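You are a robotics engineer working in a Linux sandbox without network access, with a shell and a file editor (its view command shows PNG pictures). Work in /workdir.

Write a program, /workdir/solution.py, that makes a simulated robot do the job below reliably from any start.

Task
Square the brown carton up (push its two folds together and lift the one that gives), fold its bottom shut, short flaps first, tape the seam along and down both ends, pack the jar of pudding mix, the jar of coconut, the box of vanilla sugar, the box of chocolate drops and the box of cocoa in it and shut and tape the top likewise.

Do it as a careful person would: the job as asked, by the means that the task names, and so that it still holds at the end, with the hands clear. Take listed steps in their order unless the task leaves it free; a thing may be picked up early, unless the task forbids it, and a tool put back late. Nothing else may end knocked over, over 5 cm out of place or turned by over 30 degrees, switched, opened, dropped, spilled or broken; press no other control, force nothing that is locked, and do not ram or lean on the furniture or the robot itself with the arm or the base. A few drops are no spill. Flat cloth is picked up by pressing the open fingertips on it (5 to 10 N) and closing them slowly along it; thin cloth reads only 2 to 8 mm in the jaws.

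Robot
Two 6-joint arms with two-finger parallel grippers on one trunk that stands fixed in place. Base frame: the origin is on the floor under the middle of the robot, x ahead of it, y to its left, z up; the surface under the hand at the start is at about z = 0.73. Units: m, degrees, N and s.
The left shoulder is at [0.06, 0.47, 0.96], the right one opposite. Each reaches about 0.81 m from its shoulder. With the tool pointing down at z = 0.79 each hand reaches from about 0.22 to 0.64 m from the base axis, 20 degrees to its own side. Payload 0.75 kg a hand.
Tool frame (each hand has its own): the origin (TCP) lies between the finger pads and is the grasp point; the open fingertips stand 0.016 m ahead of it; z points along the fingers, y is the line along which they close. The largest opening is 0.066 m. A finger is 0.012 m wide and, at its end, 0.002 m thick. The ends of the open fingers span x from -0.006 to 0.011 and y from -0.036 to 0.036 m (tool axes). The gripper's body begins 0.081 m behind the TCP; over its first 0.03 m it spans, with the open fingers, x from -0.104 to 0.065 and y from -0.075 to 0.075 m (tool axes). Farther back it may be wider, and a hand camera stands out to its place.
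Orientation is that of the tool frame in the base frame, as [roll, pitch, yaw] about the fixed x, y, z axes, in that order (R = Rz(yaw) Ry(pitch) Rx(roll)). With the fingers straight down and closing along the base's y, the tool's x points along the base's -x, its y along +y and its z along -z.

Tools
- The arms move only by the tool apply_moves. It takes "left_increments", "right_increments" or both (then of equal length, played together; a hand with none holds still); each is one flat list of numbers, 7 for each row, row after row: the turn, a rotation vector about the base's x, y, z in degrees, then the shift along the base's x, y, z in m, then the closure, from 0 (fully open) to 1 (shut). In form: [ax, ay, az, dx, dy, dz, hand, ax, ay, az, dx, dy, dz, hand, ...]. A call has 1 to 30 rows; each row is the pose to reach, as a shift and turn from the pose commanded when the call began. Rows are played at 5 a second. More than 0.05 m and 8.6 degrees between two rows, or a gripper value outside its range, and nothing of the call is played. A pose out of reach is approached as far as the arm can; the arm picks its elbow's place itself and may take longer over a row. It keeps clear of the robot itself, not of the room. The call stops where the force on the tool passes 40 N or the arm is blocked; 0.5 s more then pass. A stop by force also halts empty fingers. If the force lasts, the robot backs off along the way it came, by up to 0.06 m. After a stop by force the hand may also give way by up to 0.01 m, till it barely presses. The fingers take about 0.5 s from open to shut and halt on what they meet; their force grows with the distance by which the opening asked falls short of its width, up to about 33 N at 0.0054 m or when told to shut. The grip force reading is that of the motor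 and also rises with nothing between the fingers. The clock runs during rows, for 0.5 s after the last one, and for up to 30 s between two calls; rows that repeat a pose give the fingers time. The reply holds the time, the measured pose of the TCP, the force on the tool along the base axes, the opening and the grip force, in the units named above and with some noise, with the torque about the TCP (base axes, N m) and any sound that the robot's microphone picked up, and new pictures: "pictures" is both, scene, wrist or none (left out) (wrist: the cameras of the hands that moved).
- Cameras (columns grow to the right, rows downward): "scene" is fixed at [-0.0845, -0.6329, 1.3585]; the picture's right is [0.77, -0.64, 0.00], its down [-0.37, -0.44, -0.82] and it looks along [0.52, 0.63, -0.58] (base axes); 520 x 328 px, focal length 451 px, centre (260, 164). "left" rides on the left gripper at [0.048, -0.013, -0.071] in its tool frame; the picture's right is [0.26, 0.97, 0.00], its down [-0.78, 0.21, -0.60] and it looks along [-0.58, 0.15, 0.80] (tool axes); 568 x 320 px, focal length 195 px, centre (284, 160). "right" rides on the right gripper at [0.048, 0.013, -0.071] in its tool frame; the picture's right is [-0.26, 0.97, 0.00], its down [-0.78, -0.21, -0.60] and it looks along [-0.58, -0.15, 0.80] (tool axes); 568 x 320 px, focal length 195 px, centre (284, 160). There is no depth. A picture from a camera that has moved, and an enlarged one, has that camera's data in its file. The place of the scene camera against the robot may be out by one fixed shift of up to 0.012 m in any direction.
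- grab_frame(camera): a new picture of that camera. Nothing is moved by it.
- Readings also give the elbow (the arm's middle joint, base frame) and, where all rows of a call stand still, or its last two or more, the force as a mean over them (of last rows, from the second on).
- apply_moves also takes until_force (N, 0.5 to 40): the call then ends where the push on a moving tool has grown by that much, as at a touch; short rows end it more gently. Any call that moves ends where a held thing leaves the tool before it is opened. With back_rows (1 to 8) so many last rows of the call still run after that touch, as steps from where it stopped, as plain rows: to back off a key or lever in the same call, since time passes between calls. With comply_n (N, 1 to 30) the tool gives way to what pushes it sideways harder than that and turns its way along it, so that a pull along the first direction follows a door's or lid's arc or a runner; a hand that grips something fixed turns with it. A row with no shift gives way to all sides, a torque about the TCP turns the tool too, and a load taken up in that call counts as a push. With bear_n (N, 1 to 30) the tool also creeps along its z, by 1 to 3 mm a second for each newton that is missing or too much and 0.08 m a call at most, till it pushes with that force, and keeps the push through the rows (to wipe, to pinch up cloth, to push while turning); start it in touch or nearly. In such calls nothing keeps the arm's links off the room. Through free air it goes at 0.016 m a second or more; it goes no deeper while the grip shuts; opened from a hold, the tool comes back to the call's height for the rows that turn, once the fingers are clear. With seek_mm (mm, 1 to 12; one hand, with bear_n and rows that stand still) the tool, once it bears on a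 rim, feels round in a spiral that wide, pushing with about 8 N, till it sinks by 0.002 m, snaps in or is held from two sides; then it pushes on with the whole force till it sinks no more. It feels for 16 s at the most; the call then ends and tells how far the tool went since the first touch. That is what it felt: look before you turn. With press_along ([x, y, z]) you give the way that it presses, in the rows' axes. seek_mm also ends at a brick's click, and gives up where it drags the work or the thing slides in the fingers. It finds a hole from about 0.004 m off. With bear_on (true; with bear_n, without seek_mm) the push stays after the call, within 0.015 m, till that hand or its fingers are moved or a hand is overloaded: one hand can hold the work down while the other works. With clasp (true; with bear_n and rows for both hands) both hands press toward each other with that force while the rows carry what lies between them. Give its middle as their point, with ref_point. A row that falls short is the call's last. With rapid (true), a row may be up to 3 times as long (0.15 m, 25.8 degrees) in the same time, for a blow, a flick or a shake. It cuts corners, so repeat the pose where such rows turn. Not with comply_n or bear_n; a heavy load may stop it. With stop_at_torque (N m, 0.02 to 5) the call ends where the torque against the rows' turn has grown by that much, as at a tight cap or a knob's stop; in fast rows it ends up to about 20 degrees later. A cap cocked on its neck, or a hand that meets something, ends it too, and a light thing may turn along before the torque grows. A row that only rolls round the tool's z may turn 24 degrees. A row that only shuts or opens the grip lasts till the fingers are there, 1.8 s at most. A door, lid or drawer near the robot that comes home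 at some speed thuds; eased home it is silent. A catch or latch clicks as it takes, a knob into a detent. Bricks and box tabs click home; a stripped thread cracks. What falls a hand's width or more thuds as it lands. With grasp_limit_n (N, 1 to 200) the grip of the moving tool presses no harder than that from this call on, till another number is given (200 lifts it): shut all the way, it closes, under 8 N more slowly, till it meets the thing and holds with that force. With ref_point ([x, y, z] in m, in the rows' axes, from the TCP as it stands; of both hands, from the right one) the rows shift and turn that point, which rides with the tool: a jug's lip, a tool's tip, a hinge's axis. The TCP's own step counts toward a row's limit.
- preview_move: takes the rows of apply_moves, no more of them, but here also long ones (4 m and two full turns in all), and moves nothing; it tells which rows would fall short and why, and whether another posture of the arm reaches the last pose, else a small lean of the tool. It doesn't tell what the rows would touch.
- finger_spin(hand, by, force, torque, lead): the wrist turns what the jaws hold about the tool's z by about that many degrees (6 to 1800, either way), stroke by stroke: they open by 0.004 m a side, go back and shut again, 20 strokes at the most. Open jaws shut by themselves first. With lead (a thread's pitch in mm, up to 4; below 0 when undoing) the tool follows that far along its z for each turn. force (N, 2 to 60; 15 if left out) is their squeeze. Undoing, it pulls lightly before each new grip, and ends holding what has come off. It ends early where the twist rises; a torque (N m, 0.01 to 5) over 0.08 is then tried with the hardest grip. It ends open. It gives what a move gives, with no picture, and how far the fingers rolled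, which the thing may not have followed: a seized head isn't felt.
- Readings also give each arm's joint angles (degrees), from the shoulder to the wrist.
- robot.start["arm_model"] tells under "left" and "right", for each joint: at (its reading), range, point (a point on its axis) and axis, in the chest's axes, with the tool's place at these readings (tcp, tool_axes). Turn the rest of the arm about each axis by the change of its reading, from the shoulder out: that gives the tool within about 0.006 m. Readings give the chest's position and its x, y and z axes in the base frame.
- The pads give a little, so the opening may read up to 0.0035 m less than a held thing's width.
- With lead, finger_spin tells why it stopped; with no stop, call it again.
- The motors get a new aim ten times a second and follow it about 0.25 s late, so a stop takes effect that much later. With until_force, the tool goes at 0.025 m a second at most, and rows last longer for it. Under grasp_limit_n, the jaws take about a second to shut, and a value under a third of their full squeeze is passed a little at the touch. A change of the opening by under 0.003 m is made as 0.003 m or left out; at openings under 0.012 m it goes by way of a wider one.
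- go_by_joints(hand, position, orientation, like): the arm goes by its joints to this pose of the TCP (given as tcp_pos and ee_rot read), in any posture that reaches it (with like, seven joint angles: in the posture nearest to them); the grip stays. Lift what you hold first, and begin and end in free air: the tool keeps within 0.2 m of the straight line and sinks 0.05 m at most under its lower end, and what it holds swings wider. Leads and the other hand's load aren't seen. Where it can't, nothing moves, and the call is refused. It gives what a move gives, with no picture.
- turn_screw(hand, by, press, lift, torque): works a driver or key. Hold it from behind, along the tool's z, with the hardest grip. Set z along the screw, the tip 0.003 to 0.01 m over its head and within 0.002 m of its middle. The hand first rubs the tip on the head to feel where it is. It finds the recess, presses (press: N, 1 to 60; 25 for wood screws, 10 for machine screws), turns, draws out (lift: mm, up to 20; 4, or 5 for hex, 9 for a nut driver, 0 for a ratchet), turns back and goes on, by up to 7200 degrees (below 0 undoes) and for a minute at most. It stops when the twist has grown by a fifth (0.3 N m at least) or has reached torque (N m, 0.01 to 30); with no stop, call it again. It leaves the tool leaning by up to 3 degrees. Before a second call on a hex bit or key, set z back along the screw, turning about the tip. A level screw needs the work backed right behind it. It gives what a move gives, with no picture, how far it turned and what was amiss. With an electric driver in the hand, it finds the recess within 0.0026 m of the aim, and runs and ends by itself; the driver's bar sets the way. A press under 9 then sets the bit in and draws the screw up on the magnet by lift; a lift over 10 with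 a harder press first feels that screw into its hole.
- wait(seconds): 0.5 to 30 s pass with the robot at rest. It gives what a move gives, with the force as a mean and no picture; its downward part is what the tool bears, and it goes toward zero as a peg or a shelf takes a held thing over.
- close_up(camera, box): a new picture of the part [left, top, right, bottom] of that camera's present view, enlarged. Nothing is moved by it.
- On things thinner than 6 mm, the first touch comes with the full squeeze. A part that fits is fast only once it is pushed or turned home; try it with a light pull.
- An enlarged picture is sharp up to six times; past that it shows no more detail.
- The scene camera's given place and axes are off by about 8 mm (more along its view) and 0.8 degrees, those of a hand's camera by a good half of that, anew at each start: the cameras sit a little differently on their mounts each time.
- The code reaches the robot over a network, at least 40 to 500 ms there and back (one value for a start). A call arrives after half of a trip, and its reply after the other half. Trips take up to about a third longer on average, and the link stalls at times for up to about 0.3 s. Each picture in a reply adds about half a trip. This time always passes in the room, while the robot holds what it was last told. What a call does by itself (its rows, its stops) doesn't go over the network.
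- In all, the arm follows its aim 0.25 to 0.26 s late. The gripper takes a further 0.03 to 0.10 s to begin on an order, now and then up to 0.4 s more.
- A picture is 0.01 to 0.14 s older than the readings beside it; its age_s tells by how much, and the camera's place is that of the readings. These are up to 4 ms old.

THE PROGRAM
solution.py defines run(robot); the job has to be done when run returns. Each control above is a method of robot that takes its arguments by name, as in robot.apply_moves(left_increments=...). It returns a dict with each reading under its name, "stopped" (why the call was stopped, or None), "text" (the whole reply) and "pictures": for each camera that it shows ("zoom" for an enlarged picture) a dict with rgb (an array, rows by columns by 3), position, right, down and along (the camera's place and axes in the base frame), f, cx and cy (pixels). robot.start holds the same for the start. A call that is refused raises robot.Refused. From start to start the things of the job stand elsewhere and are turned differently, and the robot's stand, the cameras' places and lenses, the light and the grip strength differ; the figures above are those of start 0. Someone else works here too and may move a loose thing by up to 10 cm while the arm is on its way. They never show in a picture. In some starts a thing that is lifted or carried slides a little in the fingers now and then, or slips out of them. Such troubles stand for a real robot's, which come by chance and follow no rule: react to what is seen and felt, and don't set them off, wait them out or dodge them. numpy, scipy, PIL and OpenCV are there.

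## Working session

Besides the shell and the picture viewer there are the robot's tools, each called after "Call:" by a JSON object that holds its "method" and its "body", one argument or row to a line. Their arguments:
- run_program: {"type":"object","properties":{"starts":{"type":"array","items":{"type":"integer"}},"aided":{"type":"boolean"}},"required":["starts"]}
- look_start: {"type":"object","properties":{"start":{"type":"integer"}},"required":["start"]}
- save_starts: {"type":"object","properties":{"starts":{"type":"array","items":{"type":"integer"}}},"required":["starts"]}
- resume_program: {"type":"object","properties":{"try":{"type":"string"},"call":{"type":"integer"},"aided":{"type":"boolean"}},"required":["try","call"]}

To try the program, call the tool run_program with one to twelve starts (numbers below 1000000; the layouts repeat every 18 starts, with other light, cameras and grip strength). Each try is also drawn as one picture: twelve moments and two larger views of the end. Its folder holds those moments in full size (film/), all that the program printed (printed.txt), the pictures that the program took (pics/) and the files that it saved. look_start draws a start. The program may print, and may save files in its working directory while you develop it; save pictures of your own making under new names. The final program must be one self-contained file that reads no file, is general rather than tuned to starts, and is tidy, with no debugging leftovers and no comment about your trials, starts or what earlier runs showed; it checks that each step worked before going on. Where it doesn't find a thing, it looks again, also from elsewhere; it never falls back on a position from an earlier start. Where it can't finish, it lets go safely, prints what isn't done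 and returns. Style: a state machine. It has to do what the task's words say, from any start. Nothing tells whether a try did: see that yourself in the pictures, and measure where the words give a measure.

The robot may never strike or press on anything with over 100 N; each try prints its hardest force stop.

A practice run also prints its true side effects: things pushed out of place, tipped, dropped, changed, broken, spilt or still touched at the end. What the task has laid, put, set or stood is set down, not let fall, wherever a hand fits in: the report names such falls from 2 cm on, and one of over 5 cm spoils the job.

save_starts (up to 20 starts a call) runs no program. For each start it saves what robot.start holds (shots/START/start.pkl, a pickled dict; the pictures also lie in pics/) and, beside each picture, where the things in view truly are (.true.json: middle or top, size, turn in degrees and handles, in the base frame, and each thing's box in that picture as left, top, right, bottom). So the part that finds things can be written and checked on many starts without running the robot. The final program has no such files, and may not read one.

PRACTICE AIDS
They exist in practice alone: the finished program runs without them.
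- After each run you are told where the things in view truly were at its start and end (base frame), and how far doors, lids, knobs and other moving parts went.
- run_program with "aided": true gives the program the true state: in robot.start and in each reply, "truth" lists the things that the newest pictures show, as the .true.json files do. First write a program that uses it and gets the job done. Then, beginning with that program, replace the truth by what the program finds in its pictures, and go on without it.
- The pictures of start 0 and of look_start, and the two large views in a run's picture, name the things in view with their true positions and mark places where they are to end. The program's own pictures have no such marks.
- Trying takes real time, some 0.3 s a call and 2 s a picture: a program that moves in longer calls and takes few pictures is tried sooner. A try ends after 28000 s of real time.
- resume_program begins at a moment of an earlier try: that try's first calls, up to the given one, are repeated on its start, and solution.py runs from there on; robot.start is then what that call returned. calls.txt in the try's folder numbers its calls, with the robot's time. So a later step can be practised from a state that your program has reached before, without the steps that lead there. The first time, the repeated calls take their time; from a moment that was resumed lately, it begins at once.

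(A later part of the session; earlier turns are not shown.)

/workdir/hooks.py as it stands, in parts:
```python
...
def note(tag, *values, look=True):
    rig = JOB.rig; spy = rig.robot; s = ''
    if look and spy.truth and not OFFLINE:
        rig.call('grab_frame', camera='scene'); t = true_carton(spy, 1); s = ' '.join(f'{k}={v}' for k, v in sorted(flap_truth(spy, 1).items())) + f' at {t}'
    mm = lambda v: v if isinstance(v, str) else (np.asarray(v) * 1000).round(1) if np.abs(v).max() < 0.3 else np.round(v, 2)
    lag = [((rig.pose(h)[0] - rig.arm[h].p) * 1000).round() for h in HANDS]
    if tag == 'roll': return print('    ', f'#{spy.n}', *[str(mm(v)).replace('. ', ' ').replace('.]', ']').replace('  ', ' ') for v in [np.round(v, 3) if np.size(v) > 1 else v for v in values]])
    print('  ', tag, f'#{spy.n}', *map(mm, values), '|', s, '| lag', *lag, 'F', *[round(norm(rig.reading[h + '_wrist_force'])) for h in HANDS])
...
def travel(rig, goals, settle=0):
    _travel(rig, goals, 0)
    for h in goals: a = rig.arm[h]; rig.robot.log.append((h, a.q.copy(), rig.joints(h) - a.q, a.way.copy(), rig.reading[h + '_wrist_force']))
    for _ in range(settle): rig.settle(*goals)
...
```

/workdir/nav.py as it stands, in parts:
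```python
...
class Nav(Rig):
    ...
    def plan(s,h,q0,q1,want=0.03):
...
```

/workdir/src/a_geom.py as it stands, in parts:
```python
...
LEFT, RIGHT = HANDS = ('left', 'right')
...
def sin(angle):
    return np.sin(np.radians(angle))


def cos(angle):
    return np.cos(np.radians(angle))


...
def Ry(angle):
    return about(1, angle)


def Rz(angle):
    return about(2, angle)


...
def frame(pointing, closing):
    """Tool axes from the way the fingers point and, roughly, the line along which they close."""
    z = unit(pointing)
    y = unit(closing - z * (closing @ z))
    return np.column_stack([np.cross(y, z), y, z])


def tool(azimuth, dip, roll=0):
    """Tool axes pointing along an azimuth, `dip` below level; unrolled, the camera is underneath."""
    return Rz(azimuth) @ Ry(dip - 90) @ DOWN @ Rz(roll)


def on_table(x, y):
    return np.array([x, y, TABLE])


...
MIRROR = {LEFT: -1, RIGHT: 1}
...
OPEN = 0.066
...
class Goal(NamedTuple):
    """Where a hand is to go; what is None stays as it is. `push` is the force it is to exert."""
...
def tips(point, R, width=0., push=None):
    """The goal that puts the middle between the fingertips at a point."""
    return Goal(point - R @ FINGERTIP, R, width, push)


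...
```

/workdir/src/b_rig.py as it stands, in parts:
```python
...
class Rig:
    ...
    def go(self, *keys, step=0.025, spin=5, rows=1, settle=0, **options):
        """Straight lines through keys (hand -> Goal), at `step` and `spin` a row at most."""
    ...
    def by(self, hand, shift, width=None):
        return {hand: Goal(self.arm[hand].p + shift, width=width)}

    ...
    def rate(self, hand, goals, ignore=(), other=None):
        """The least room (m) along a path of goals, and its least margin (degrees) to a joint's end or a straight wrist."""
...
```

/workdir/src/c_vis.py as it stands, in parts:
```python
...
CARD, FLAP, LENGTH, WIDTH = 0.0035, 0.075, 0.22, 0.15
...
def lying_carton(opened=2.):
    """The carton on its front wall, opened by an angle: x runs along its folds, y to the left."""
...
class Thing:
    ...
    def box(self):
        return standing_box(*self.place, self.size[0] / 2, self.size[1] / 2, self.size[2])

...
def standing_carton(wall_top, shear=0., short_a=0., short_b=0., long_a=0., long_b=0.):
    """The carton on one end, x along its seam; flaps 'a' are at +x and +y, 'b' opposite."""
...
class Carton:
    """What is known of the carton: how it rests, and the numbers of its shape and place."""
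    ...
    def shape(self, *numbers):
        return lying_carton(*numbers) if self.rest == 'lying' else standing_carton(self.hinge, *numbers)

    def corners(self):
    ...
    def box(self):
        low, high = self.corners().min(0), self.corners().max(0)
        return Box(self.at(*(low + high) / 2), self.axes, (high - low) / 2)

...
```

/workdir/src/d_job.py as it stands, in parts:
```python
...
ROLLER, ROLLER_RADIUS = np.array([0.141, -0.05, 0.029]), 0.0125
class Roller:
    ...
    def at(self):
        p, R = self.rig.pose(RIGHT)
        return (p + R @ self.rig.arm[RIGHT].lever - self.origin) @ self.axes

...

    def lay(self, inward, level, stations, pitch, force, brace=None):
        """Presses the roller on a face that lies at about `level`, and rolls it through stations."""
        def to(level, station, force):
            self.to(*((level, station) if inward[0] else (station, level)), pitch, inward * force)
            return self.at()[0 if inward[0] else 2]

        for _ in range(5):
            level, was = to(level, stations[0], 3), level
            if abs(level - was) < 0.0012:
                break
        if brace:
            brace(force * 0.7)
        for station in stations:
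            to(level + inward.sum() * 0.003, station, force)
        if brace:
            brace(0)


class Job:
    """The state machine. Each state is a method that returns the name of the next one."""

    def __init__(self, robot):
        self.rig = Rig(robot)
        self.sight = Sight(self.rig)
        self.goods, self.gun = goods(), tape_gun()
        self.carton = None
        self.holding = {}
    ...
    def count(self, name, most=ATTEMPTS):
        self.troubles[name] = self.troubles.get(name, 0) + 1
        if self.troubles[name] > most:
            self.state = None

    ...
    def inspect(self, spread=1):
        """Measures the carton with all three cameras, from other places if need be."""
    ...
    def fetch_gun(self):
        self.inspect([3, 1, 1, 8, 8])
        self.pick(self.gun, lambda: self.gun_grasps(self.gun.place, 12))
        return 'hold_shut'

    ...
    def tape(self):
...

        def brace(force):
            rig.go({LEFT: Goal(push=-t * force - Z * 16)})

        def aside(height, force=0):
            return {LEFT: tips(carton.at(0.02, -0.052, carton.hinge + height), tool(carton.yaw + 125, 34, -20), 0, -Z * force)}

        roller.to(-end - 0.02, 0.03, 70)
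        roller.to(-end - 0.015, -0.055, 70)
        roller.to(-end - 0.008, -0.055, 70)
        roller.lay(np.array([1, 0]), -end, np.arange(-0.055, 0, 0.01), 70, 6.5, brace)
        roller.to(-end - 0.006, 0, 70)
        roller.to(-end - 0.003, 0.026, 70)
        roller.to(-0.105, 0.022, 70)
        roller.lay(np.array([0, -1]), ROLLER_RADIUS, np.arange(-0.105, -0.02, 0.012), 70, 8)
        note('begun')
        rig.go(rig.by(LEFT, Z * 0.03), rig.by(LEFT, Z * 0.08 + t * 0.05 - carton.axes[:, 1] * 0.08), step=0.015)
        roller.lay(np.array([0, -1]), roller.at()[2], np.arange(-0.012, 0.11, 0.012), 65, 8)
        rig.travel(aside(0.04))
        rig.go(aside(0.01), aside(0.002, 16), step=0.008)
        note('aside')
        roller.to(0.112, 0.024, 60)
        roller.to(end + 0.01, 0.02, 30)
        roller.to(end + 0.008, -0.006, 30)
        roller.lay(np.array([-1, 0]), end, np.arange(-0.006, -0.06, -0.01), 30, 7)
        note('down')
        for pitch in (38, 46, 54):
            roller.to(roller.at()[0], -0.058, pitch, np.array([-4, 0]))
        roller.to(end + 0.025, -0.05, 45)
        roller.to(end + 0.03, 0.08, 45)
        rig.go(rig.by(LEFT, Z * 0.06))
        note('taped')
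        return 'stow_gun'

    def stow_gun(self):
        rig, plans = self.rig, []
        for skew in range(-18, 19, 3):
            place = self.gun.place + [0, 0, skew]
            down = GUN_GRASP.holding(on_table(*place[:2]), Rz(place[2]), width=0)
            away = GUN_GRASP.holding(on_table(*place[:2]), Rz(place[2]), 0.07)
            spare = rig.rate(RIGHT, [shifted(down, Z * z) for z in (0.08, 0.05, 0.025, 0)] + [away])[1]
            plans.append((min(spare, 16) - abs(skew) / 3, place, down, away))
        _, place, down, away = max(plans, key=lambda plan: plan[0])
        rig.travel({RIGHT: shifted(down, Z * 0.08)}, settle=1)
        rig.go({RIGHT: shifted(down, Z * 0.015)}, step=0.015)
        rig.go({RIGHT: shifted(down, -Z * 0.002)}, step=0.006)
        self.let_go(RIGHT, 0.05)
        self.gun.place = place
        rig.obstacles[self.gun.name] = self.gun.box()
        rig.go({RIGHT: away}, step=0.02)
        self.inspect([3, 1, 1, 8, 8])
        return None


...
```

```bash
cd /workdir && cat hooks.py dev.py build.py lg.sh t36.py; cat /tmp/lay35.txt; ps aux | grep t36 | head
```

```text
def resumed(job):
    if job.state is None: job.state = RESUME_AS
    for t, fresh in zip(job.goods + [job.gun], goods() + [tape_gun()]): t.waist, t.balls, t.marks = fresh.waist, fresh.balls, fresh.marks
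    for a in job.rig.arm.values():
        if not getattr(job, 'newfriction', False): a.bias = np.zeros(6)
    job.newfriction = True
    if hasattr(job, 'work_place') and not hasattr(job, 'folding_place'): job.folding_place = np.r_[job.work_place[:2], 105]
def flap_truth(spy, fresh=6):
    o = {}
    for k, t in spy.truth.items():
        if 'now' in t and 'carton' in k and t['at'] > spy.n - fresh:
            w = k.split()[2:]
            if w[1] == 'wall': o['w'] = round(180 - t['now'], 1) if w[0] == 'back' else t['now']
            elif abs(t['now']) > 0.3: o[w[0][0] + w[1][0].upper()] = t['now']
    return o
def true_carton(spy, fresh=6):
    th = flap_truth(spy, 999).get('w', 2.)
    d = np.array([0, -cos(th), sin(th)]); n = np.array([0, sin(th), cos(th)]); h = Z * CARD; V = Y * 0.11; A = []; B = []
    M = {'front': (h / 2, -Z, 0.0505), 'back': (h * 1.5 + 0.15 * d, Z, 0.0505), 'left': (h + V + 0.075 * d + 0.00175 * n, n, 0.047), 'right': (h - V + 0.075 * d - 0.00175 * n, -n, 0.047)}
    for k, t in spy.truth.items():
        if 'now' in t and 'carton' in k and t['at'] > spy.n - fresh:
            w = k.split()[2:]; c, n, e = M[w[0]]
            if w[1] == 'wall': A.append(c); B.append(t['centre']); continue
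            sg = 1 if w[1] == 'top' else -1
            A += [c + sg * e * X, c + sg * (e + 0.0375 * cos(t['now'])) * X - n * 0.0375 * sin(t['now'])]; B += [t['pivot'], t['centre']]
    if len(A) < 5: return None
    A = np.array(A); B = np.array(B); G = Rotation.align_vectors(B - B.mean(0), A - A.mean(0))[0].as_matrix(); C = B.mean(0) - G @ A.mean(0)
    if abs(G[2, 0]) < 0.7: return np.r_[C[:2], heading(G[:, 0]), np.degrees(np.arccos(min(1, G[2, 2])))]
    mid = C + G @ (M['front'][0] + M['back'][0]) / 2
    return np.r_[mid[:2], (heading(G[:, 1]) - 45) % 180 + 45, np.degrees(np.arccos(min(1, abs(G[2, 0]))))]
def note(tag, *values, look=True):
    rig = JOB.rig; spy = rig.robot; s = ''
    if look and spy.truth and not OFFLINE:
        rig.call('grab_frame', camera='scene'); t = true_carton(spy, 1); s = ' '.join(f'{k}={v}' for k, v in sorted(flap_truth(spy, 1).items())) + f' at {t}'
    mm = lambda v: v if isinstance(v, str) else (np.asarray(v) * 1000).round(1) if np.abs(v).max() < 0.3 else np.round(v, 2)
    lag = [((rig.pose(h)[0] - rig.arm[h].p) * 1000).round() for h in HANDS]
    if tag == 'roll': return print('    ', f'#{spy.n}', *[str(mm(v)).replace('. ', ' ').replace('.]', ']').replace('  ', ' ') for v in [np.round(v, 3) if np.size(v) > 1 else v for v in values]])
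    print('  ', tag, f'#{spy.n}', *map(mm, values), '|', s, '| lag', *lag, 'F', *[round(norm(rig.reading[h + '_wrist_force'])) for h in HANDS])
OFFLINE = False
def thing_error(spy, t):
    c = [v for k, v in spy.truth.items() if t.name.split()[-1] in k]
    if not c or t.place is None: return 'unknown'
    v = min(c, key=lambda v: norm(v['centre'][:2] - t.place[:2]))
    return f"{((t.place[:2] - v['centre'][:2]) * 1000).round()} {0 if 'jar' in t.name else wrap(t.place[2] - v['yaw'], 180):.1f} tilt {v['tilt']}"
_fit = fit; LAST = []
def fit(views, model, x, spread, colour, reaches):
    f = _fit(views, model, x, spread, colour, reaches); LAST.append(f)
    if len(x) > 20: print('calibration quality', round(f.quality, 2), 'L', f.x[3:9].round(1), (f.x[9:12]*1000).round(), 'R', f.x[15:21].round(1), (f.x[21:24]*1000).round())
    return f
def bare_views(views):
    for v in views: v.scores = {}; vars(v).pop('colours', None)
    return views
_find = Job.find_things
def find_things(job, views):
    pickle.dump((bare_views(views), job.carton, job.sight.errors, job.rig.robot.truth, job.rig.robot.log), open('survey.pkl', 'wb')); _find(job, views)
Job.find_things = find_things
_measure = Carton.measure
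def measure(c, views, spread):
    LAST.clear(); was = c.numbers.copy(); good = _measure(c, views, spread); f = max(LAST, key=lambda f: f.quality); spy = JOB.rig.robot; t = true_carton(spy, 3) if spy.truth else None
    print('   measured', f'#{spy.n}', good, f'q {f.quality:.2f}/{len(LAST)}', f.x[:2], f.x[2:].round(1), 'doubt', (f.doubt[:2] * 1000).round(1), *(() if t is None else ('err', ((f.x[:3] - t[:3]) * [1000, 1000, 1]).round(1), ' '.join(f'{k}={v}' for k, v in sorted(flap_truth(spy, 3).items())))))
    pickle.dump((bare_views(views), c.rest, was, spread, f), open(f'm{spy.n}.pkl', 'wb'))
    return good
Carton.measure = measure
_sees = Job.sees
def sees(job, thing, views, reach=0.16):
    LAST.clear(); was = thing.place; good = _sees(job, thing, views, reach); spy = job.rig.robot
    print('   sees', f'#{spy.n}', thing.name, good, f'q {LAST[0].quality:.2f}/{len(LAST)} moved', ((thing.place - was) * [1000, 1000, 1]).round(), 'err', thing_error(spy, thing))
    if len(LAST) > 1: pickle.dump((bare_views(views), thing, was), open(f's{spy.n}.pkl', 'wb'))
    return good
Job.sees = sees
_travel = Rig.travel
def travel(rig, goals, settle=0):
    _travel(rig, goals, 0)
    for h in goals: a = rig.arm[h]; rig.robot.log.append((h, a.q.copy(), rig.joints(h) - a.q, a.way.copy(), rig.reading[h + '_wrist_force']))
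    for _ in range(settle): rig.settle(*goals)
Rig.travel = travel
def after(job, state):
    spy = job.rig.robot
    if state == 'survey' and spy.truth and job.state == 'clear':
        print('  ', '; '.join(f'{t.name.split()[-1]} {thing_error(spy, t)[:-7]}' for t in job.goods + [job.gun]))
        t = spy.truth.get('carton leaflet'); b = job.rig.obstacles['leaflet']
        print('   leaflet', (b.centre - b.axes @ [0.05, 0, 0.15])[:2], round(heading(b.axes[:, 0])), t and ((np.array(t['centre']) - Rz(t['yaw'] + 90)[:, 0] * 0.0965)[:2], t['yaw'] + 90), 'edge', round(job.edge, 3), job.opening_place, job.work_place, job.packing_place)

_save = save
def save(job):
    _save(job); pickle.dump(job.rig.robot.log, open('travel.pkl', 'wb'))
RESUME_AS = 'fetch_gun'
_withdraw = Job.withdraw
def withdraw(job):
    if HALT: job.state = None
    else: _withdraw(job)
Job.withdraw = withdraw
HALT = True
def gun_in_hand(job):
    spy = job.rig.robot; job.rig.call('grab_frame', camera='right'); t = spy.truth.get('red tape gun')
    if t: p, R = job.rig.pose(RIGHT); G = R @ GUN_GRASP.goal.R.T; print('   gun off (gun axes)', ((np.array(t['centre']) - p - G @ (Z * 0.029 - GUN_GRASP.goal.p)) @ G * 1000).round(1), t['yaw'], t['tilt'], 'model', round(heading(G[:, 0])), round(np.degrees(np.arccos(G[2, 2]))), 'fresh', spy.n - t['at'])
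_after = after
def after(job, state):
    _after(job, state)
    if state in ('fetch_gun', 'hold_shut', 'tape') and not OFFLINE and job.rig.robot.truth: gun_in_hand(job)
# ================= development hooks
import os, pickle, sys, time, types
np.set_printoptions(precision=3, suppress=True, linewidth=200)
_m = types.ModuleType('solmod'); sys.modules['solmod'] = _m
for _k, _v in list(globals().items()):
    if isinstance(_v, type) and _v.__module__ == Job.__module__: _v.__module__ = 'solmod'; setattr(_m, _k, _v)
class Spy:
    def __init__(s, robot): s.r = robot; s.n = 0; s.start = robot.start; s.Refused = robot.Refused; s.truth = {}; s.last = robot.start; s.note(robot.start); s.log = []
    def note(s, r):
        for t in r.get('truth') or []: s.truth[t['name']] = dict(t, at=s.n)
    def __getattr__(s, k):
        f = getattr(s.r, k)
        def g(**a):
            s.n += 1; r = f(**a); s.last = {**s.last, **r}; s.note(r)
            if r.get('stopped'): print('   STOP call', s.n, r['stopped'][:200])
            for l in r['text'].split('\n'):
                if 'as far as the arm can' in l and k != 'preview_move': print('   SHORT call', s.n, l[-200:])
            return r
        return g
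def key(r): return np.r_[r['clock'] / 5, r['left_joint angles'], r['right_joint angles']]
def save(job):
    spy = job.rig.robot; job.rig.wait(0.5); job.rig.robot = None; rd = job.rig.reading; job.rig.reading = {}
    pickle.dump((job, spy.n, spy.truth), open('/workdir/ck/' + '_'.join('%.1f' % v for v in key(spy.last)) + '.ck', 'wb')); job.rig.robot = spy; job.rig.reading = rd
def nearest(r):
    fs = [f for f in os.listdir('/workdir/ck') if f.endswith('.ck')]; d = [np.abs(np.array(f[:-3].split('_'), float) - key(r)) for f in fs]
    d = [e.max() + e[0] + e.sum() / 5 for e in d]; print('checkpoint distance', np.sort(d)[:2], 'clock', r['clock'])
    return '/workdir/ck/' + fs[int(np.argmin(d))]
exec(open('/workdir/hooks.py').read())
def run(robot):
    import traceback
    out = sys.stdout; sys.stdout = open('log.txt', 'w', buffering=1)
    try: run_(robot)
    except Exception: traceback.print_exc(file=sys.stdout, limit=-4)
    sys.stdout = out
def run_(robot):
    spy = Spy(robot); t0 = time.time()
    if robot.start['clock'] > 0:
        f = nearest(robot.start)
        old, spy.n, truth = pickle.load(open(f, 'rb')); spy.truth = {**truth, **spy.truth}; job = Job(spy)
        for o, n in ((old.rig, job.rig), (old, job)):
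            for k, v in vars(n).items(): vars(o).setdefault(k, v)
        job = old; job.rig.robot = spy; job.rig.reading = dict(robot.start); resumed(job)
    else: job = Job(spy)
    global JOB; JOB = job
    if 'experiment' in globals(): experiment(job)
    while job.state and job.state != STOP_AT:
        save(job); s = job.state; print(f'== {s} call {spy.n} t {spy.last["clock"]:.0f} real {time.time()-t0:.0f} cpu {time.process_time():.0f}', flush=True)
        job.step(); after(job, s)
    save(job); print(f'== END {job.state} call {spy.n} t {spy.last["clock"]:.0f} real {time.time()-t0:.0f} cpu {time.process_time():.0f}')
import glob,sys
src='\n\n'.join(open(f).read() for f in sorted(glob.glob('/workdir/src/*.py')))
if len(sys.argv)>1 and sys.argv[1]=='final': open('/workdir/solution.py','w').write(src)
else:
    dev=open('/workdir/dev.py').read().replace("exec(open('/workdir/hooks.py').read())",open('/workdir/hooks.py').read())
    if len(sys.argv)>2: dev+=open('/workdir/'+sys.argv[2]).read()
    open('/workdir/solution.py','w').write(src+'\nSTOP_AT=%r\n'%(sys.argv[1] if len(sys.argv)>1 else None)+dev)
compile(open('/workdir/solution.py').read(),'solution.py','exec')
# lg.sh [lines] [width] [run]
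n=${3:-$(ls -d /workdir/runs/* | tail -1 | sed 's/.*runs.//; s/_.*//')}
for d in /workdir/runs/${n}_*; do echo "### $(basename $d)"; cut -c1-${2:-200} $d/log.txt | tail -${1:-40}; done
# packing layout search
from solution import *
import sys,time
SPLAY=float(sys.argv[1]); dice=np.random.default_rng(int(sys.argv[2]))
H=0.103; FL=0.007
def boxes(sp):
    out=[]
    for s in (1,-1):
        out+=[Box(np.array([0,s*0.0768,H/2]),np.eye(3),np.array([0.113,0.0018,H/2])),Box(np.array([s*0.1118,0,0.0873]),np.eye(3),np.array([0.0018,0.075,0.0873]))]
        d=Z*cos(sp)+s*Y*sin(sp); out.append(Box(np.array([0,s*0.0768,H])+d*0.0375,np.column_stack([X,np.cross(d,X),d]),np.array([0.111,0.0018,0.0375])))
    return out
C=boxes(SPLAY)
SZ=[(0.08,0.045,0.038),(0.07,0.04,0.036),(0.052,0.045,0.062),(0.054,0.054,0.066),(0.054,0.054,0.066)]
def rim(i,a,n,yaw):
    l,w,h=SZ[i]
    if i>2: return np.array([[a+0.027*cos(k),n+0.027*sin(k)] for k in range(0,360,20)])
    e=np.linspace(-1,1,7); P=np.array([[x*l/2,y*w/2] for x in e for y in e if max(abs(x),abs(y))==1]); return P@Rz(yaw)[:2,:2].T+[a,n]
def ibox(i,a,n,yaw):
    l,w,h=SZ[i]
    if i>2: return [Box(np.array([a,n,FL+h/2]),Rz(k),np.array([0.0265,0.008,h/2])) for k in range(0,180,30)]
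    return [Box(np.array([a,n,FL+h/2]),Rz(yaw),np.array([l,w,h])/2)]
def score(x,show=False):
    placed_=[]; tot=[]
    for i in range(5):
        a,n,yaw,lean,tilt=x[i]; l,w,h=SZ[i]; G=Rz(yaw)@Rx(tilt); R=G@Ry(lean)@DOWN
        tip=np.array([a,n,FL+0.003+abs(sin(tilt))*w/2])+G@(Z*(h-0.018)); g=tips(tip,R)
        hb=hand_balls(min(66,round(w*1000+12))); P=rim(i,a,n,yaw)
        gap=min(0.11-np.abs(P[:,0]).max(),0.075-np.abs(P[:,1]).max())
        if placed_: gap=min(gap,box_gap(np.c_[P,np.full(len(P),0.02),np.zeros(len(P))],placed_))
        if h>0.05: gap=min(gap,0.006+box_gap(np.c_[P,np.full(len(P),0.02),np.zeros(len(P))],[Box(np.array([0,0.055,0.02]),np.eye(3),np.array([0.04,0.012,0.1]))]))
        room=min(box_gap(np.vstack([moved(hb,g.p+Z*up-R[:,2]*0,R) for up in (0,0.02,0.045,0.07)]),C),box_gap(moved(hb,g.p,R),placed_)+0.002 if placed_ else 1)
        tot+=[gap,room]; placed_+=ibox(i,a,n,yaw)
        if show: print(i,np.round(x[i],3),'gap',round(gap,4),'room',round(room,4))
    tot=np.array(tot); return -np.log(np.exp(-tot*600).sum())/600
best=None; t0=time.time(); lo=np.array([-0.09,-0.06,-400,-28,-8]); hi=np.array([0.09,0.06,400,28,8]); out=[]
while time.time()-t0<float(sys.argv[3]):
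    x=np.array([[dice.uniform(-0.07,0.07),dice.uniform(-0.04,0.04),dice.choice([0,90,180,270]),dice.uniform(-20,20),0] for i in range(5)])
    if dice.random()<0.6: x[:,:2]=np.array([[0.03,0.03],[-0.03,0.03],[0,-0.04],[0.075,-0.02],[-0.075,-0.02]])+dice.normal(size=(5,2))*0.005; x[:,2]=[90,90,270,0,180]+180*dice.integers(0,2,5)*(dice.random()<0.5)
    s=score(x)
    for it in range(3500):
        y=x.copy(); i=dice.integers(5); sc=10**dice.uniform(-1.2,0); y[i]+=dice.normal(size=5)*[0.015,0.015,25,12,6]*sc*(dice.random(5)<0.6)
        if dice.random()<0.08: y[i,2]+=180; y[i,3:]*=-1
        y=np.clip(y,lo,hi); t=score(y)
        if t>s-0.0002*(1-it/3500)*dice.exponential(): x,s=y,t
    out.append((s,x))
for s,x in sorted(out,key=lambda e:-e[0])[:3]: print('score',round(s,4),len(out)); score(x,True)
agent     9170  0.0  0.0   4320  2684 ?        S    17:29   0:00 grep t36
```

```bash
cd /workdir && sh lg.sh 75 170 075
```

```text
### 075_start3
   down #229 57.2 | bB=0.6 fB=-0.4 fT=0.4 lB=97.1 lT=-0.5 rB=97.6 rT=0.7 w=87.7 at [  0.408  -0.146 150.612   0.431] | lag [-3. -1. -5.] [-1. -2. -3.] F 3 6
   far #231 56.6 | bB=90.5 fT=1.0 lB=97.9 lT=-0.5 rB=97.8 w=87.7 at [  0.408  -0.148 150.709   0.044] | lag [-2. -2.  9.] [-1. -4. -6.] F 25 5
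   flat #231 6.2 |  | lag [-2. -2.  9.] [-1. -4. -6.] F 25 5
   near #235 | bB=90.3 bT=3.6 fB=90.3 fT=-2.3 lB=90.0 rB=90.0 w=87.4 at [  0.411  -0.144 150.86    0.027] | lag [ 2. -1.  9.] [ 1. -1.  9.] F 18 22
   flat #235 4.9 |  | lag [ 2. -1.  9.] [ 1. -1.  9.] F 18 22
== fetch_gun call 239 t 510 real 129 cpu 1
   measured #243 True q 0.81/1 [ 0.406 -0.157] [150.6   1.3  88.   88.   55.9  55. ] doubt [0.8 0.6] err [ -3.6 -10.5  -0.1] bB=53.1 fB=53.0 fT=-0.5 lB=88.8 lT=-0.5 rB=88
   sees #246 tape gun True q 0.75/6 moved [-3.  1.  0.] err [-12.  -7.] -0.8 tilt 0
   grip #250 21.7 | bB=53.1 bT=1.7 fB=53.0 lB=88.8 lT=-0.5 rB=88.8 w=87.5 at [  0.409  -0.146 150.626   0.069] | lag [-2.  1. 11.] [ 1. -0. -0.] F 5 11
   gun off (gun axes) [8.5 8.8 1.7] -7.0 7 model -8 7 fresh 0
== hold_shut call 253 t 532 real 165 cpu 2
   held #259 | bB=90.3 fB=90.3 lB=90.0 lT=-0.5 rB=90.0 w=87.4 at [  0.409  -0.148 151.053   0.017] | lag [2. 1. 6.] [  0.   0. -12.] F 25 6
   flat #259 8.1 |  | lag [2. 1. 6.] [  0.   0. -12.] F 25 6
   gun off (gun axes) [ -2.9  -3.6 -12.6] -31.0 89 model -34 89 fresh 0
== tape call 261 t 552 real 206 cpu 2
     #262 [-146  30] 70 [-143  4  20] [-2 -2 6] [0 0] 21.7 
     #263 [-141 -55] 70 [-139  2 -57] [-3 -3 7] [0 0] 21.7 
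     #264 [-134 -55] 70 [-134  0 -58] [-3 -4 9] [0 0] 21.7 
     #265 [-126 -55] 70 [-129  2 -56] [-3 -5 9] [3 0] 21.8 
     #266 [-129 -55] 70 [-129  1 -55] [-3 -5 10] [3 0] 21.7 
     #268 [-126 -55] 70 [-122  1 -58] [-3 -6 11] [6.5 0 ] 22.2 
     #269 [-126 -45] 70 [-116  -1 -49] [-3 -5 14] [6.5 0 ] 22.2 
     #270 [-126 -35] 70 [-114  -2 -36] [-3 -4 14] [6.5 0 ] 22.2 
     #271 [-126 -25] 70 [-114  -1 -25] [-3 -3 14] [6.5 0 ] 22.2 
     #272 [-126 -15] 70 [-115  -0 -14] [-3 -3 14] [6.5 0 ] 22.2 
     #273 [-126  -5] 70 [-115  -1  -5] [-3 -3 13] [6.5 0 ] 22.2 
     #275 [-132  0] 70 [-133  0  6] [-3 -3 10] [0 0] 21.8 
     #276 [-129  26] 70 [-128  -0  25] [-3 -3 10] [0 0] 21.7 
     #277 [-105  22] 70 [-106  0  23] [-3 -3 10] [0 0] 21.7 
     #278 [-105  12] 70 [-104  1  13] [-3 -3 10] [ 0 -3] 21.7 heard: rip
     #279 [-105  10] 70 [-104  1  13] [-3 -4 10] [ 0 -8] 21.7 
     #280 [-93 10] 70 [-95  1 13] [-2 -4 10] [ 0 -8] 21.7 
     #281 [-81 10] 70 [-82  2 13] [-1 -5 10] [ 0 -8] 21.7 heard: rip
     #282 [-69 10] 70 [-70  1 13] [-1 -6 10] [ 0 -8] 21.7 heard: rip
     #283 [-57 10] 70 [-58 -0 13] [ 0 -6 10] [ 0 -8] 21.7 
     #284 [-45 10] 70 [-44 -1 13] [-0 -5 10] [ 0 -8] 21.7 heard: rip
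     #285 [-33 10] 70 [-33 -0 13] [-1 -5 10] [ 0 -8] 21.7 heard: rip
     #286 [-21 10] 70 [-21  1 13] [-0 -5 10] [ 0 -8] 21.7 
   begun #287 | bB=90.3 bT=1.2 fB=90.3 lB=90.0 lT=-0.4 rB=90.0 w=87.4 at [  0.408  -0.147 150.924   0.027] | lag [2. 1. 6.] [-0. -3. -7.] F 21 15
     #289 [-12 13] 65 [-8 -2 14] [-3 -4 10] [ 0 -3] 21.7 heard: rip
     #290 [-12 11] 65 [-9 -0 13] [-5 -4 10] [ 0 -8] 21.7 
     #291 [ 0 11] 65 [-4 4 14] [-2 -6 10] [ 0 -8] 21.7 
     #292 [12 11] 65 [12 0 13] [-2 -6 10] [ 0 -8] 21.7 heard: rip
     #293 [24 11] 65 [24 -1 14] [-2 -6 10] [ 0 -8] 21.7 heard: rip
     #294 [36 11] 65 [34 -1 14] [-1 -5 10] [ 0 -8] 21.7 
     #295 [48 11] 65 [48 1 14] [-1 -6 10] [ 0 -8] 21.7 heard: rip
     #296 [60 11] 65 [59 -0 13] [-0 -6 10] [ 0 -8] 21.7 heard: rip
     #297 [72 11] 65 [71 -2 14] [ 0 -5 10] [ 0 -8] 21.7 
     #298 [84 11] 65 [83 -2 14] [ 1 -4 10] [ 0 -8] 21.7 heard: rip
     #299 [96 11] 65 [97 2 14] [ 0 -5 10] [ 0 -8] 21.7 heard: rip
     #300 [108 11] 65 [108 -0 14] [ 0 -5 10] [ 0 -8] 21.7 
   aside #303 | bB=90.3 bT=0.5 fB=90.3 lB=90.0 lT=-0.4 rB=90.0 w=87.4 at [  0.408  -0.148 151.06    0.056] | lag [1. 1. 6.] [-0. -1. -7.] F 22 7
     #304 [112 24] 60 [117 -2 27] [-2 -4 8] [0 0] 21.7 
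     #305 [136 20] 30 [135 -1 21] [-2 -3 8] [0 0] 21.7 
     #306 [134 -6] 30 [135 -1 -5] [-3 -2 7] [0 0] 21.7 
     #307 [126 -6] 30 [124  1 -6] [-3 -3 7] [-3 0] 21.8 
     #308 [124 -6] 30 [122  1 -6] [-3 -3 7] [-3 0] 21.8 
     #309 [122 -6] 30 [122  0 -6] [-3 -3 7] [-3 0] 21.8 
     #310 [119 -6] 30 [114  1 -5] [-3 -4 6] [-7 0] 22.7 heard: rip
     #311 [119 -16] 30 [114  0 -14] [-3 -4 5] [-7 0] 22.9 
     #312 [119 -26] 30 [114  1 -24] [-3 -5 4] [-7 0] 22.9 heard: rip
     #313 [119 -36] 30 [114  1 -35] [-3 -5 3] [-7 0] 22.9 
     #314 [119 -46] 30 [114 -0 -46] [-3 -5 3] [-7 0] 22.9 
     #315 [119 -56] 30 [114 -1 -56] [-3 -5 3] [-7 0] 22.9 
   down #316 | bB=90.3 bT=0.5 fB=90.2 lB=90.0 rB=90.0 w=87.4 at [  0.408  -0.148 151.039   0.05 ] | lag [2. 1. 6.] [-0. -3. -5.] F 21 9
     #317 [114 -58] 38 [111  1 -62] [-3 -5 5] [-4 0] 22.9 
     #318 [111 -58] 46 [113 -1 -56] [-3 -5 4] [-4 0] 22.9 
     #319 [113 -58] 54 [120 -4 -54] [-3 -2 2] [-4 0] 22.9 
     #320 [151 -50] 45 [150  2 -55] [-2 -3 5] [0 0] 22.5 
     #321 [156 80] 45 [158  1 77] [-3 -4 6] [0 0] 22.5 heard: snap
   taped #323 | bB=90.3 bT=1.1 fB=90.2 lB=90.0 rB=90.0 w=87.5 at [  0.409  -0.148 151.186   0.028] | lag [2. 1. 2.] [-3. -0. -6.] F 7 13
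   gun off (gun axes) [ 0.5 -6.6 -8.4] -29.0 89 model -31 89 fresh 0
== stow_gun call 325 t 643 real 520 cpu 2
   measured #338 True q 0.71/1 [ 0.404 -0.158] [150.5   0.7  88.   88.   58.4  56.3] doubt [0.9 0.7] err [-4.5 -9.7 -0.6] bB=90.3 bT=1.1 fB=90.2 lB=90.0 lT=-0.4 rB=90.0 w
== END None call 339 t 679 real 593 cpu 3
```

```bash
cd /workdir && python - <<'EOF'
import re
s=open('src/d_job.py').read()
a=s.index("    def lay(self, inward"); b=s.index("class Job:")
s=s[:a]+'''    def lay(self, inward, level, stations, pitch, force):
        """Rolls through stations on a face, harder till the tape is heard to take; counts the rips off the roll."""
        def to(station):
            heard = self.to(*((level, station) if inward[0] else (station, level)), pitch, np.multiply(inward, force))
            return heard.count('rip')

        rips = to(stations[0])
        while inward[0] and not rips and force < 12:
            force += 2
            rips = to(stations[0])
        force += 1
        return rips + sum(to(station) for station in stations[1:])


'''+s[b:]
a=s.index("        def brace(force):\n            rig.go({LEFT: Goal(push=-t"); b=s.index("    def stow_gun")
s=s[:a]+'''        def aside(height, force=0):
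            return {LEFT: tips(carton.at(0.02, -0.052, carton.hinge + height), tool(carton.yaw + 125, 34, -20), 0, -Z * force)}

        roller.to(-end - 0.02, 0.02, 70)
        roller.to(-end - 0.01, -0.044, 70)
        rig.go({LEFT: Goal(push=-t * 3 - Z * 16)})
        rips = [roller.lay((1, 0), -end, (-0.044, -0.03, -0.017, -0.005), 70, 7)]
        rig.go({LEFT: Goal(push=-Z * 16)})
        roller.to(-end - 0.006, 0, 70)
        roller.to(-end - 0.003, 0.026, 70)
        roller.to(-0.105, 0.022, 70)
        rips.append(roller.lay((0, -1), ROLLER_RADIUS - 0.002, np.arange(-0.105, -0.02, 0.02), 70, 7))
        note('begun')
        rig.go(rig.by(LEFT, Z * 0.03), rig.by(LEFT, Z * 0.08 + t * 0.05 - carton.axes[:, 1] * 0.08), step=0.015)
        rips.append(roller.lay((0, -1), ROLLER_RADIUS - 0.002, np.arange(-0.002, 0.11, 0.022), 65, 7))
        rig.travel(aside(0.04))
        rig.go(aside(0.01), aside(0.002, 16), step=0.008)
        roller.to(0.112, 0.024, 60)
        roller.to(end + 0.01, 0.02, 30)
        roller.to(end + 0.006, -0.008, 30)
        rips.append(roller.lay((-1, 0), end - 0.004, (-0.008, -0.024, -0.04, -0.056), 30, 7))
        for pitch in (42, 50, 58):
            if 'snap' in roller.to(end - 0.004 + max(0, pitch - 43) * 0.0004, -0.06, pitch, (-8, 0)):
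                break
        roller.to(end + 0.025, -0.05, 45)
        roller.to(end + 0.03, 0.08, 45)
        rig.go(rig.by(LEFT, Z * 0.06))
        note('taped', rips)
        carton.numbers[4:] = 90
        rig.obstacles['carton'] = carton.box()
        return 'stow_gun'

'''+s[b:]
s=s.replace('''        self.inspect([3, 1, 1, 8, 8])
        return None
''','''        return 'tip_over' if self.carton.rest == 'bottom up' else None

    # ------------------------------------------------------------ turning the carton over

    def tip_over(self):
        """A quarter turn, with the long walls clasped between the fingertips of both hands."""
        rig, carton = self.rig, self.inspect([3, 1, 1, 1, 1])
        start, before = carton.numbers[:3], 0 if carton.rest == 'bottom up' else 90

        def clasp(hand, part, gap=0., force=0, lift=0.012):
            x, y, yaw = start + (end - start) * part
            tilt, axes, out = before + 90 * part, Rz(yaw) @ Ry(-90 * part), Y * MIRROR[hand]
            middle = on_table(x, y) + Z * (0.1135 * sin(tilt) + max(0.1255 * cos(tilt), -0.0525 * cos(tilt)) + lift)
            R = axes @ Ry(swing) @ frame(-out * cos(lean) - X * sin(lean), Z * side)
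            return tips(middle + axes @ out * (WIDTH / 2 + CARD + gap), R, OPEN, -axes @ out * force)

        end = self.packing_place if before else (self.work_place + self.packing_place) / 2
        paths = {}
        for hand in HANDS:
            plans = []
            for lean, swing, side in itertools.product((20, 30, 40), (15, 0, -15, -30), (1, -1)):
                path = ([clasp(hand, 0, 0.04, 0, 0), clasp(hand, 0, 0.008, 0, 0), clasp(hand, 0, 0, 9, 0)]
                        + [clasp(hand, part, 0, 9) for part in np.linspace(0, 1, 10)]
                        + [clasp(hand, 1, 0, 9, -0.002), clasp(hand, 1, 0.008, 0, 0), clasp(hand, 1, 0.04, 0, 0.01)])
                room, spare = rig.rate(hand, path, ignore=['carton'])
                plans.append((min(room, 0.02) * 1000 + min(spare, 20) - lean / 4, path))
            note('merits', np.round([plan[0] for plan in plans]), look=False)
            paths[hand] = max(plans, key=lambda plan: plan[0])[1]
        keys = [dict(zip(HANDS, goals)) for goals in zip(*paths.values())]
        rig.travel(keys[0])
        rig.go(keys[1], settle=1)
        rig.go(keys[2], rows=4)
        note('clasped')
        rig.go(*keys[3:-3], step=0.012)
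        note('turned')
        rig.go(*keys[-3:], step=0.006)
        note('released')
        self.carton = Carton('upright' if before else 'on its side', [*end, 0, 0, 0, 0, 0])
        rig.obstacles['carton'] = self.carton.box()
        return 'splay' if before else 'tip_over'

    def splay(self):
        self.inspect([3, 5, 5, 5, 5])
        return None
''')
open('src/d_job.py','w').write(s)
s=open('src/c_vis.py').read()
s=s.replace('''        return lying_carton(*numbers) if self.rest == 'lying' else standing_carton(self.hinge, *numbers)
''','''        if self.rest == 'on its side':
            return [(part - Z * 0.0525) @ Ry(-90) + Z * 0.1135 for part in standing_carton(self.HINGE['upright'], *numbers)]
        return lying_carton(*numbers) if self.rest == 'lying' else standing_carton(self.hinge, *numbers)
''')
open('src/c_vis.py','w').write(s)
EOF
cat t18.py fake.py; cat /tmp/lay35.txt
```

```text
from fake import *
import time,sys
S.OFFLINE=True
views,c,err,truth,log=pickle.load(open('runs/067_start7/survey.pkl','rb'))
f=Fake(7); j=S.JOB=S.Job(S.Spy(f)); j.rig.robot.truth=truth; j.carton=S.Carton('lying',[*c,2]); t=time.time()
S._find(j,views); j.choose_places(); j.state='clear'; S.after(j,'survey'); print(time.time()-t)
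S.Job.sees=lambda *a:True; S.Carton.measure=lambda *a:True; S.Job.check_hold=lambda *a:None
g=S.Rig.grip; S.Rig.grip=lambda r,h,w,**k:g(r,h,w)*0+(0.022 if j.state=='fetch_gun' else 0.047)
S.GIVE*=0; S.SAG*=0; S.FRICTION*=0; S.MORE_FRICTION*=0
while j.state: s=j.state; t=time.time(); j.step(); print(s,round(f.r['clock']),round(time.time()-t,1),[round(S.margin(j.rig.arm[h].q)) for h in S.HANDS],j.rig.arm['right'].q.round())
"""kinematic stand-in for the robot, to catch plain errors offline"""
import pickle,numpy as np,solution as S
from scipy.spatial.transform import Rotation
class Fake:
    class Refused(Exception): pass
    def __init__(s,start=0):
        s.start=pickle.load(open(f'/workdir/shots/{start}/start.pkl','rb')); s.r=dict(s.start); s.cmd={h:(np.array(s.r[h+'_tcp_pos']),Rotation.from_euler('xyz',s.r[h+'_ee_rot'],degrees=True).as_matrix()) for h in S.HANDS}; s.q={h:np.delete(s.r[h+'_joint angles'],2) for h in S.HANDS}
    def apply_moves(s,pictures=None,**a):
        for h in S.HANDS:
            if h+'_increments' not in a: continue
            rows=np.reshape(a[h+'_increments'],(-1,7)); p0,R0=s.cmd[h]
            for w in rows: p,R=p0+w[3:6],S.turn(w[:3])@R0; s.q[h]=S.follow(h,p,R,s.q[h])
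            s.cmd[h]=p,R; s.r.update({h+'_tcp_pos':p,h+'_ee_rot':Rotation.from_matrix(R).as_euler('xyz',degrees=True),h+'_joint angles':np.insert(s.q[h],2,0),h+'_opening':(1-w[6])*0.066})
        s.r['clock']+=len(rows)/5+0.8; return dict(s.r)
    def go_by_joints(s,hand,position,orientation,like): return dict(s.r)
    def wait(s,seconds): s.r['clock']+=seconds; return dict(s.r)
    def grab_frame(s,camera):
        pic=dict(s.start['pictures'][camera])
        if camera!='scene': p,A=S.lens_pose(camera,s.q[camera],np.zeros(12)); pic.update(position=p,right=A[0],down=A[1],along=A[2])
        s.r['clock']+=0.4; return dict(s.r,pictures={camera:pic})
```

```bash
cd /workdir && python build.py None && python t18.py 2>&1 | grep -v "^     #" | tail -24 | cut -c1-220; cat /tmp/lay35.txt
```

```text
   flat #150 -4.1 |  | lag [0. 0. 0.] [-0. -0.  0.] F 2 1
fold_longs 353 0.2 [41, 63] [ 36. -12. 115.  23.  41. -37.]
   grip #162 0.0 |  | lag [-0.  0.  0.] [-0.  0. -0.] F 2 1
fetch_gun 369 0.1 [29, 36] [-42.  34. 101.  73.  38.  67.]
   held #167 |  | lag [-0.  0.  0.] [ 0.  0. -0.] F 2 1
   flat #167 2.0 |  | lag [-0.  0.  0.] [ 0.  0. -0.] F 2 1
hold_shut 383 0.1 [31, 46] [ 29.   8.  68.   5.  63. -39.]
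   begun #186 |  | lag [-0.  0.  0.] [0. 0. 0.] F 2 1
   taped #211 [0 0 0 0] |  | lag [0. 0. 0.] [-0.  0. -0.] F 2 1
tape 450 0.1 [33, 44] [ 95.  10.  78. -55.  82.  22.]
stow_gun 468 0.1 [33, 33] [-50.  37. 110.  87.  45.  44.]
   merits #222 [-1104.    15. -1104.    18. -1104. -1104. -1104. -1104. -1106.    17. -1106.    20. -1106. -1106. -1106. -1106. -1109.    17. -1109.    21. -1109. -1109. -1109. -1109.] |  | lag [0. 0. 0.] [0. 0. 0.] F 2 
   merits #222 [-1104. -1104. -1104. -1104. -1104. -1104.     9. -1104.   -56.   -57. -1106. -1106. -1106. -1106. -1106. -1106.   -60.   -60. -1109. -1109. -1109. -1109. -1109. -1109.] |  | lag [0. 0. 0.] [0. 0. 0.] F 2 
   clasped #225 |  | lag [0. 0. 0.] [-0.  0.  0.] F 2 1
   turned #226 |  | lag [0. 0. 0.] [ 0.  0. -0.] F 2 1
   released #227 |  | lag [0. 0. 0.] [ 0.  0. -0.] F 2 1
tip_over 496 0.7 [12, 26] [ 36.  23. 148. 149.  66.  36.]
   merits #231 [-1104.    -8. -1104.    -9. -1104. -1104. -1104. -1104. -1106.    11. -1106.    20. -1106.    11. -1106. -1106. -1109.     2. -1109.    24. -1109.    15. -1109. -1109.] |  | lag [ 0.  0. -0.] [ 0. -0.  0.
   merits #231 [  -40.   -45.   -30. -1104.   -25. -1104. -1104. -1104.   -51.   -53.   -30.   -42. -1106. -1106. -1106. -1106.   -62.   -63.   -26.   -37. -1109. -1109. -1109. -1109.] |  | lag [ 0.  0. -0.] [ 0. -0.  0.
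   clasped #235 |  | lag [0. 0. 0.] [0. 0. 0.] F 2 1
   turned #236 |  | lag [ 0.  0. -0.] [-0.  0.  0.] F 2 1
   released #237 |  | lag [ 0.  0. -0.] [ 0.  0. -0.] F 2 1
tip_over 524 0.4 [14, 3] [  63.   38.  135. -172.   63.   15.]
splay 531 0.1 [63, 61] [56.  3. 93.  1. 65. -2.]
```

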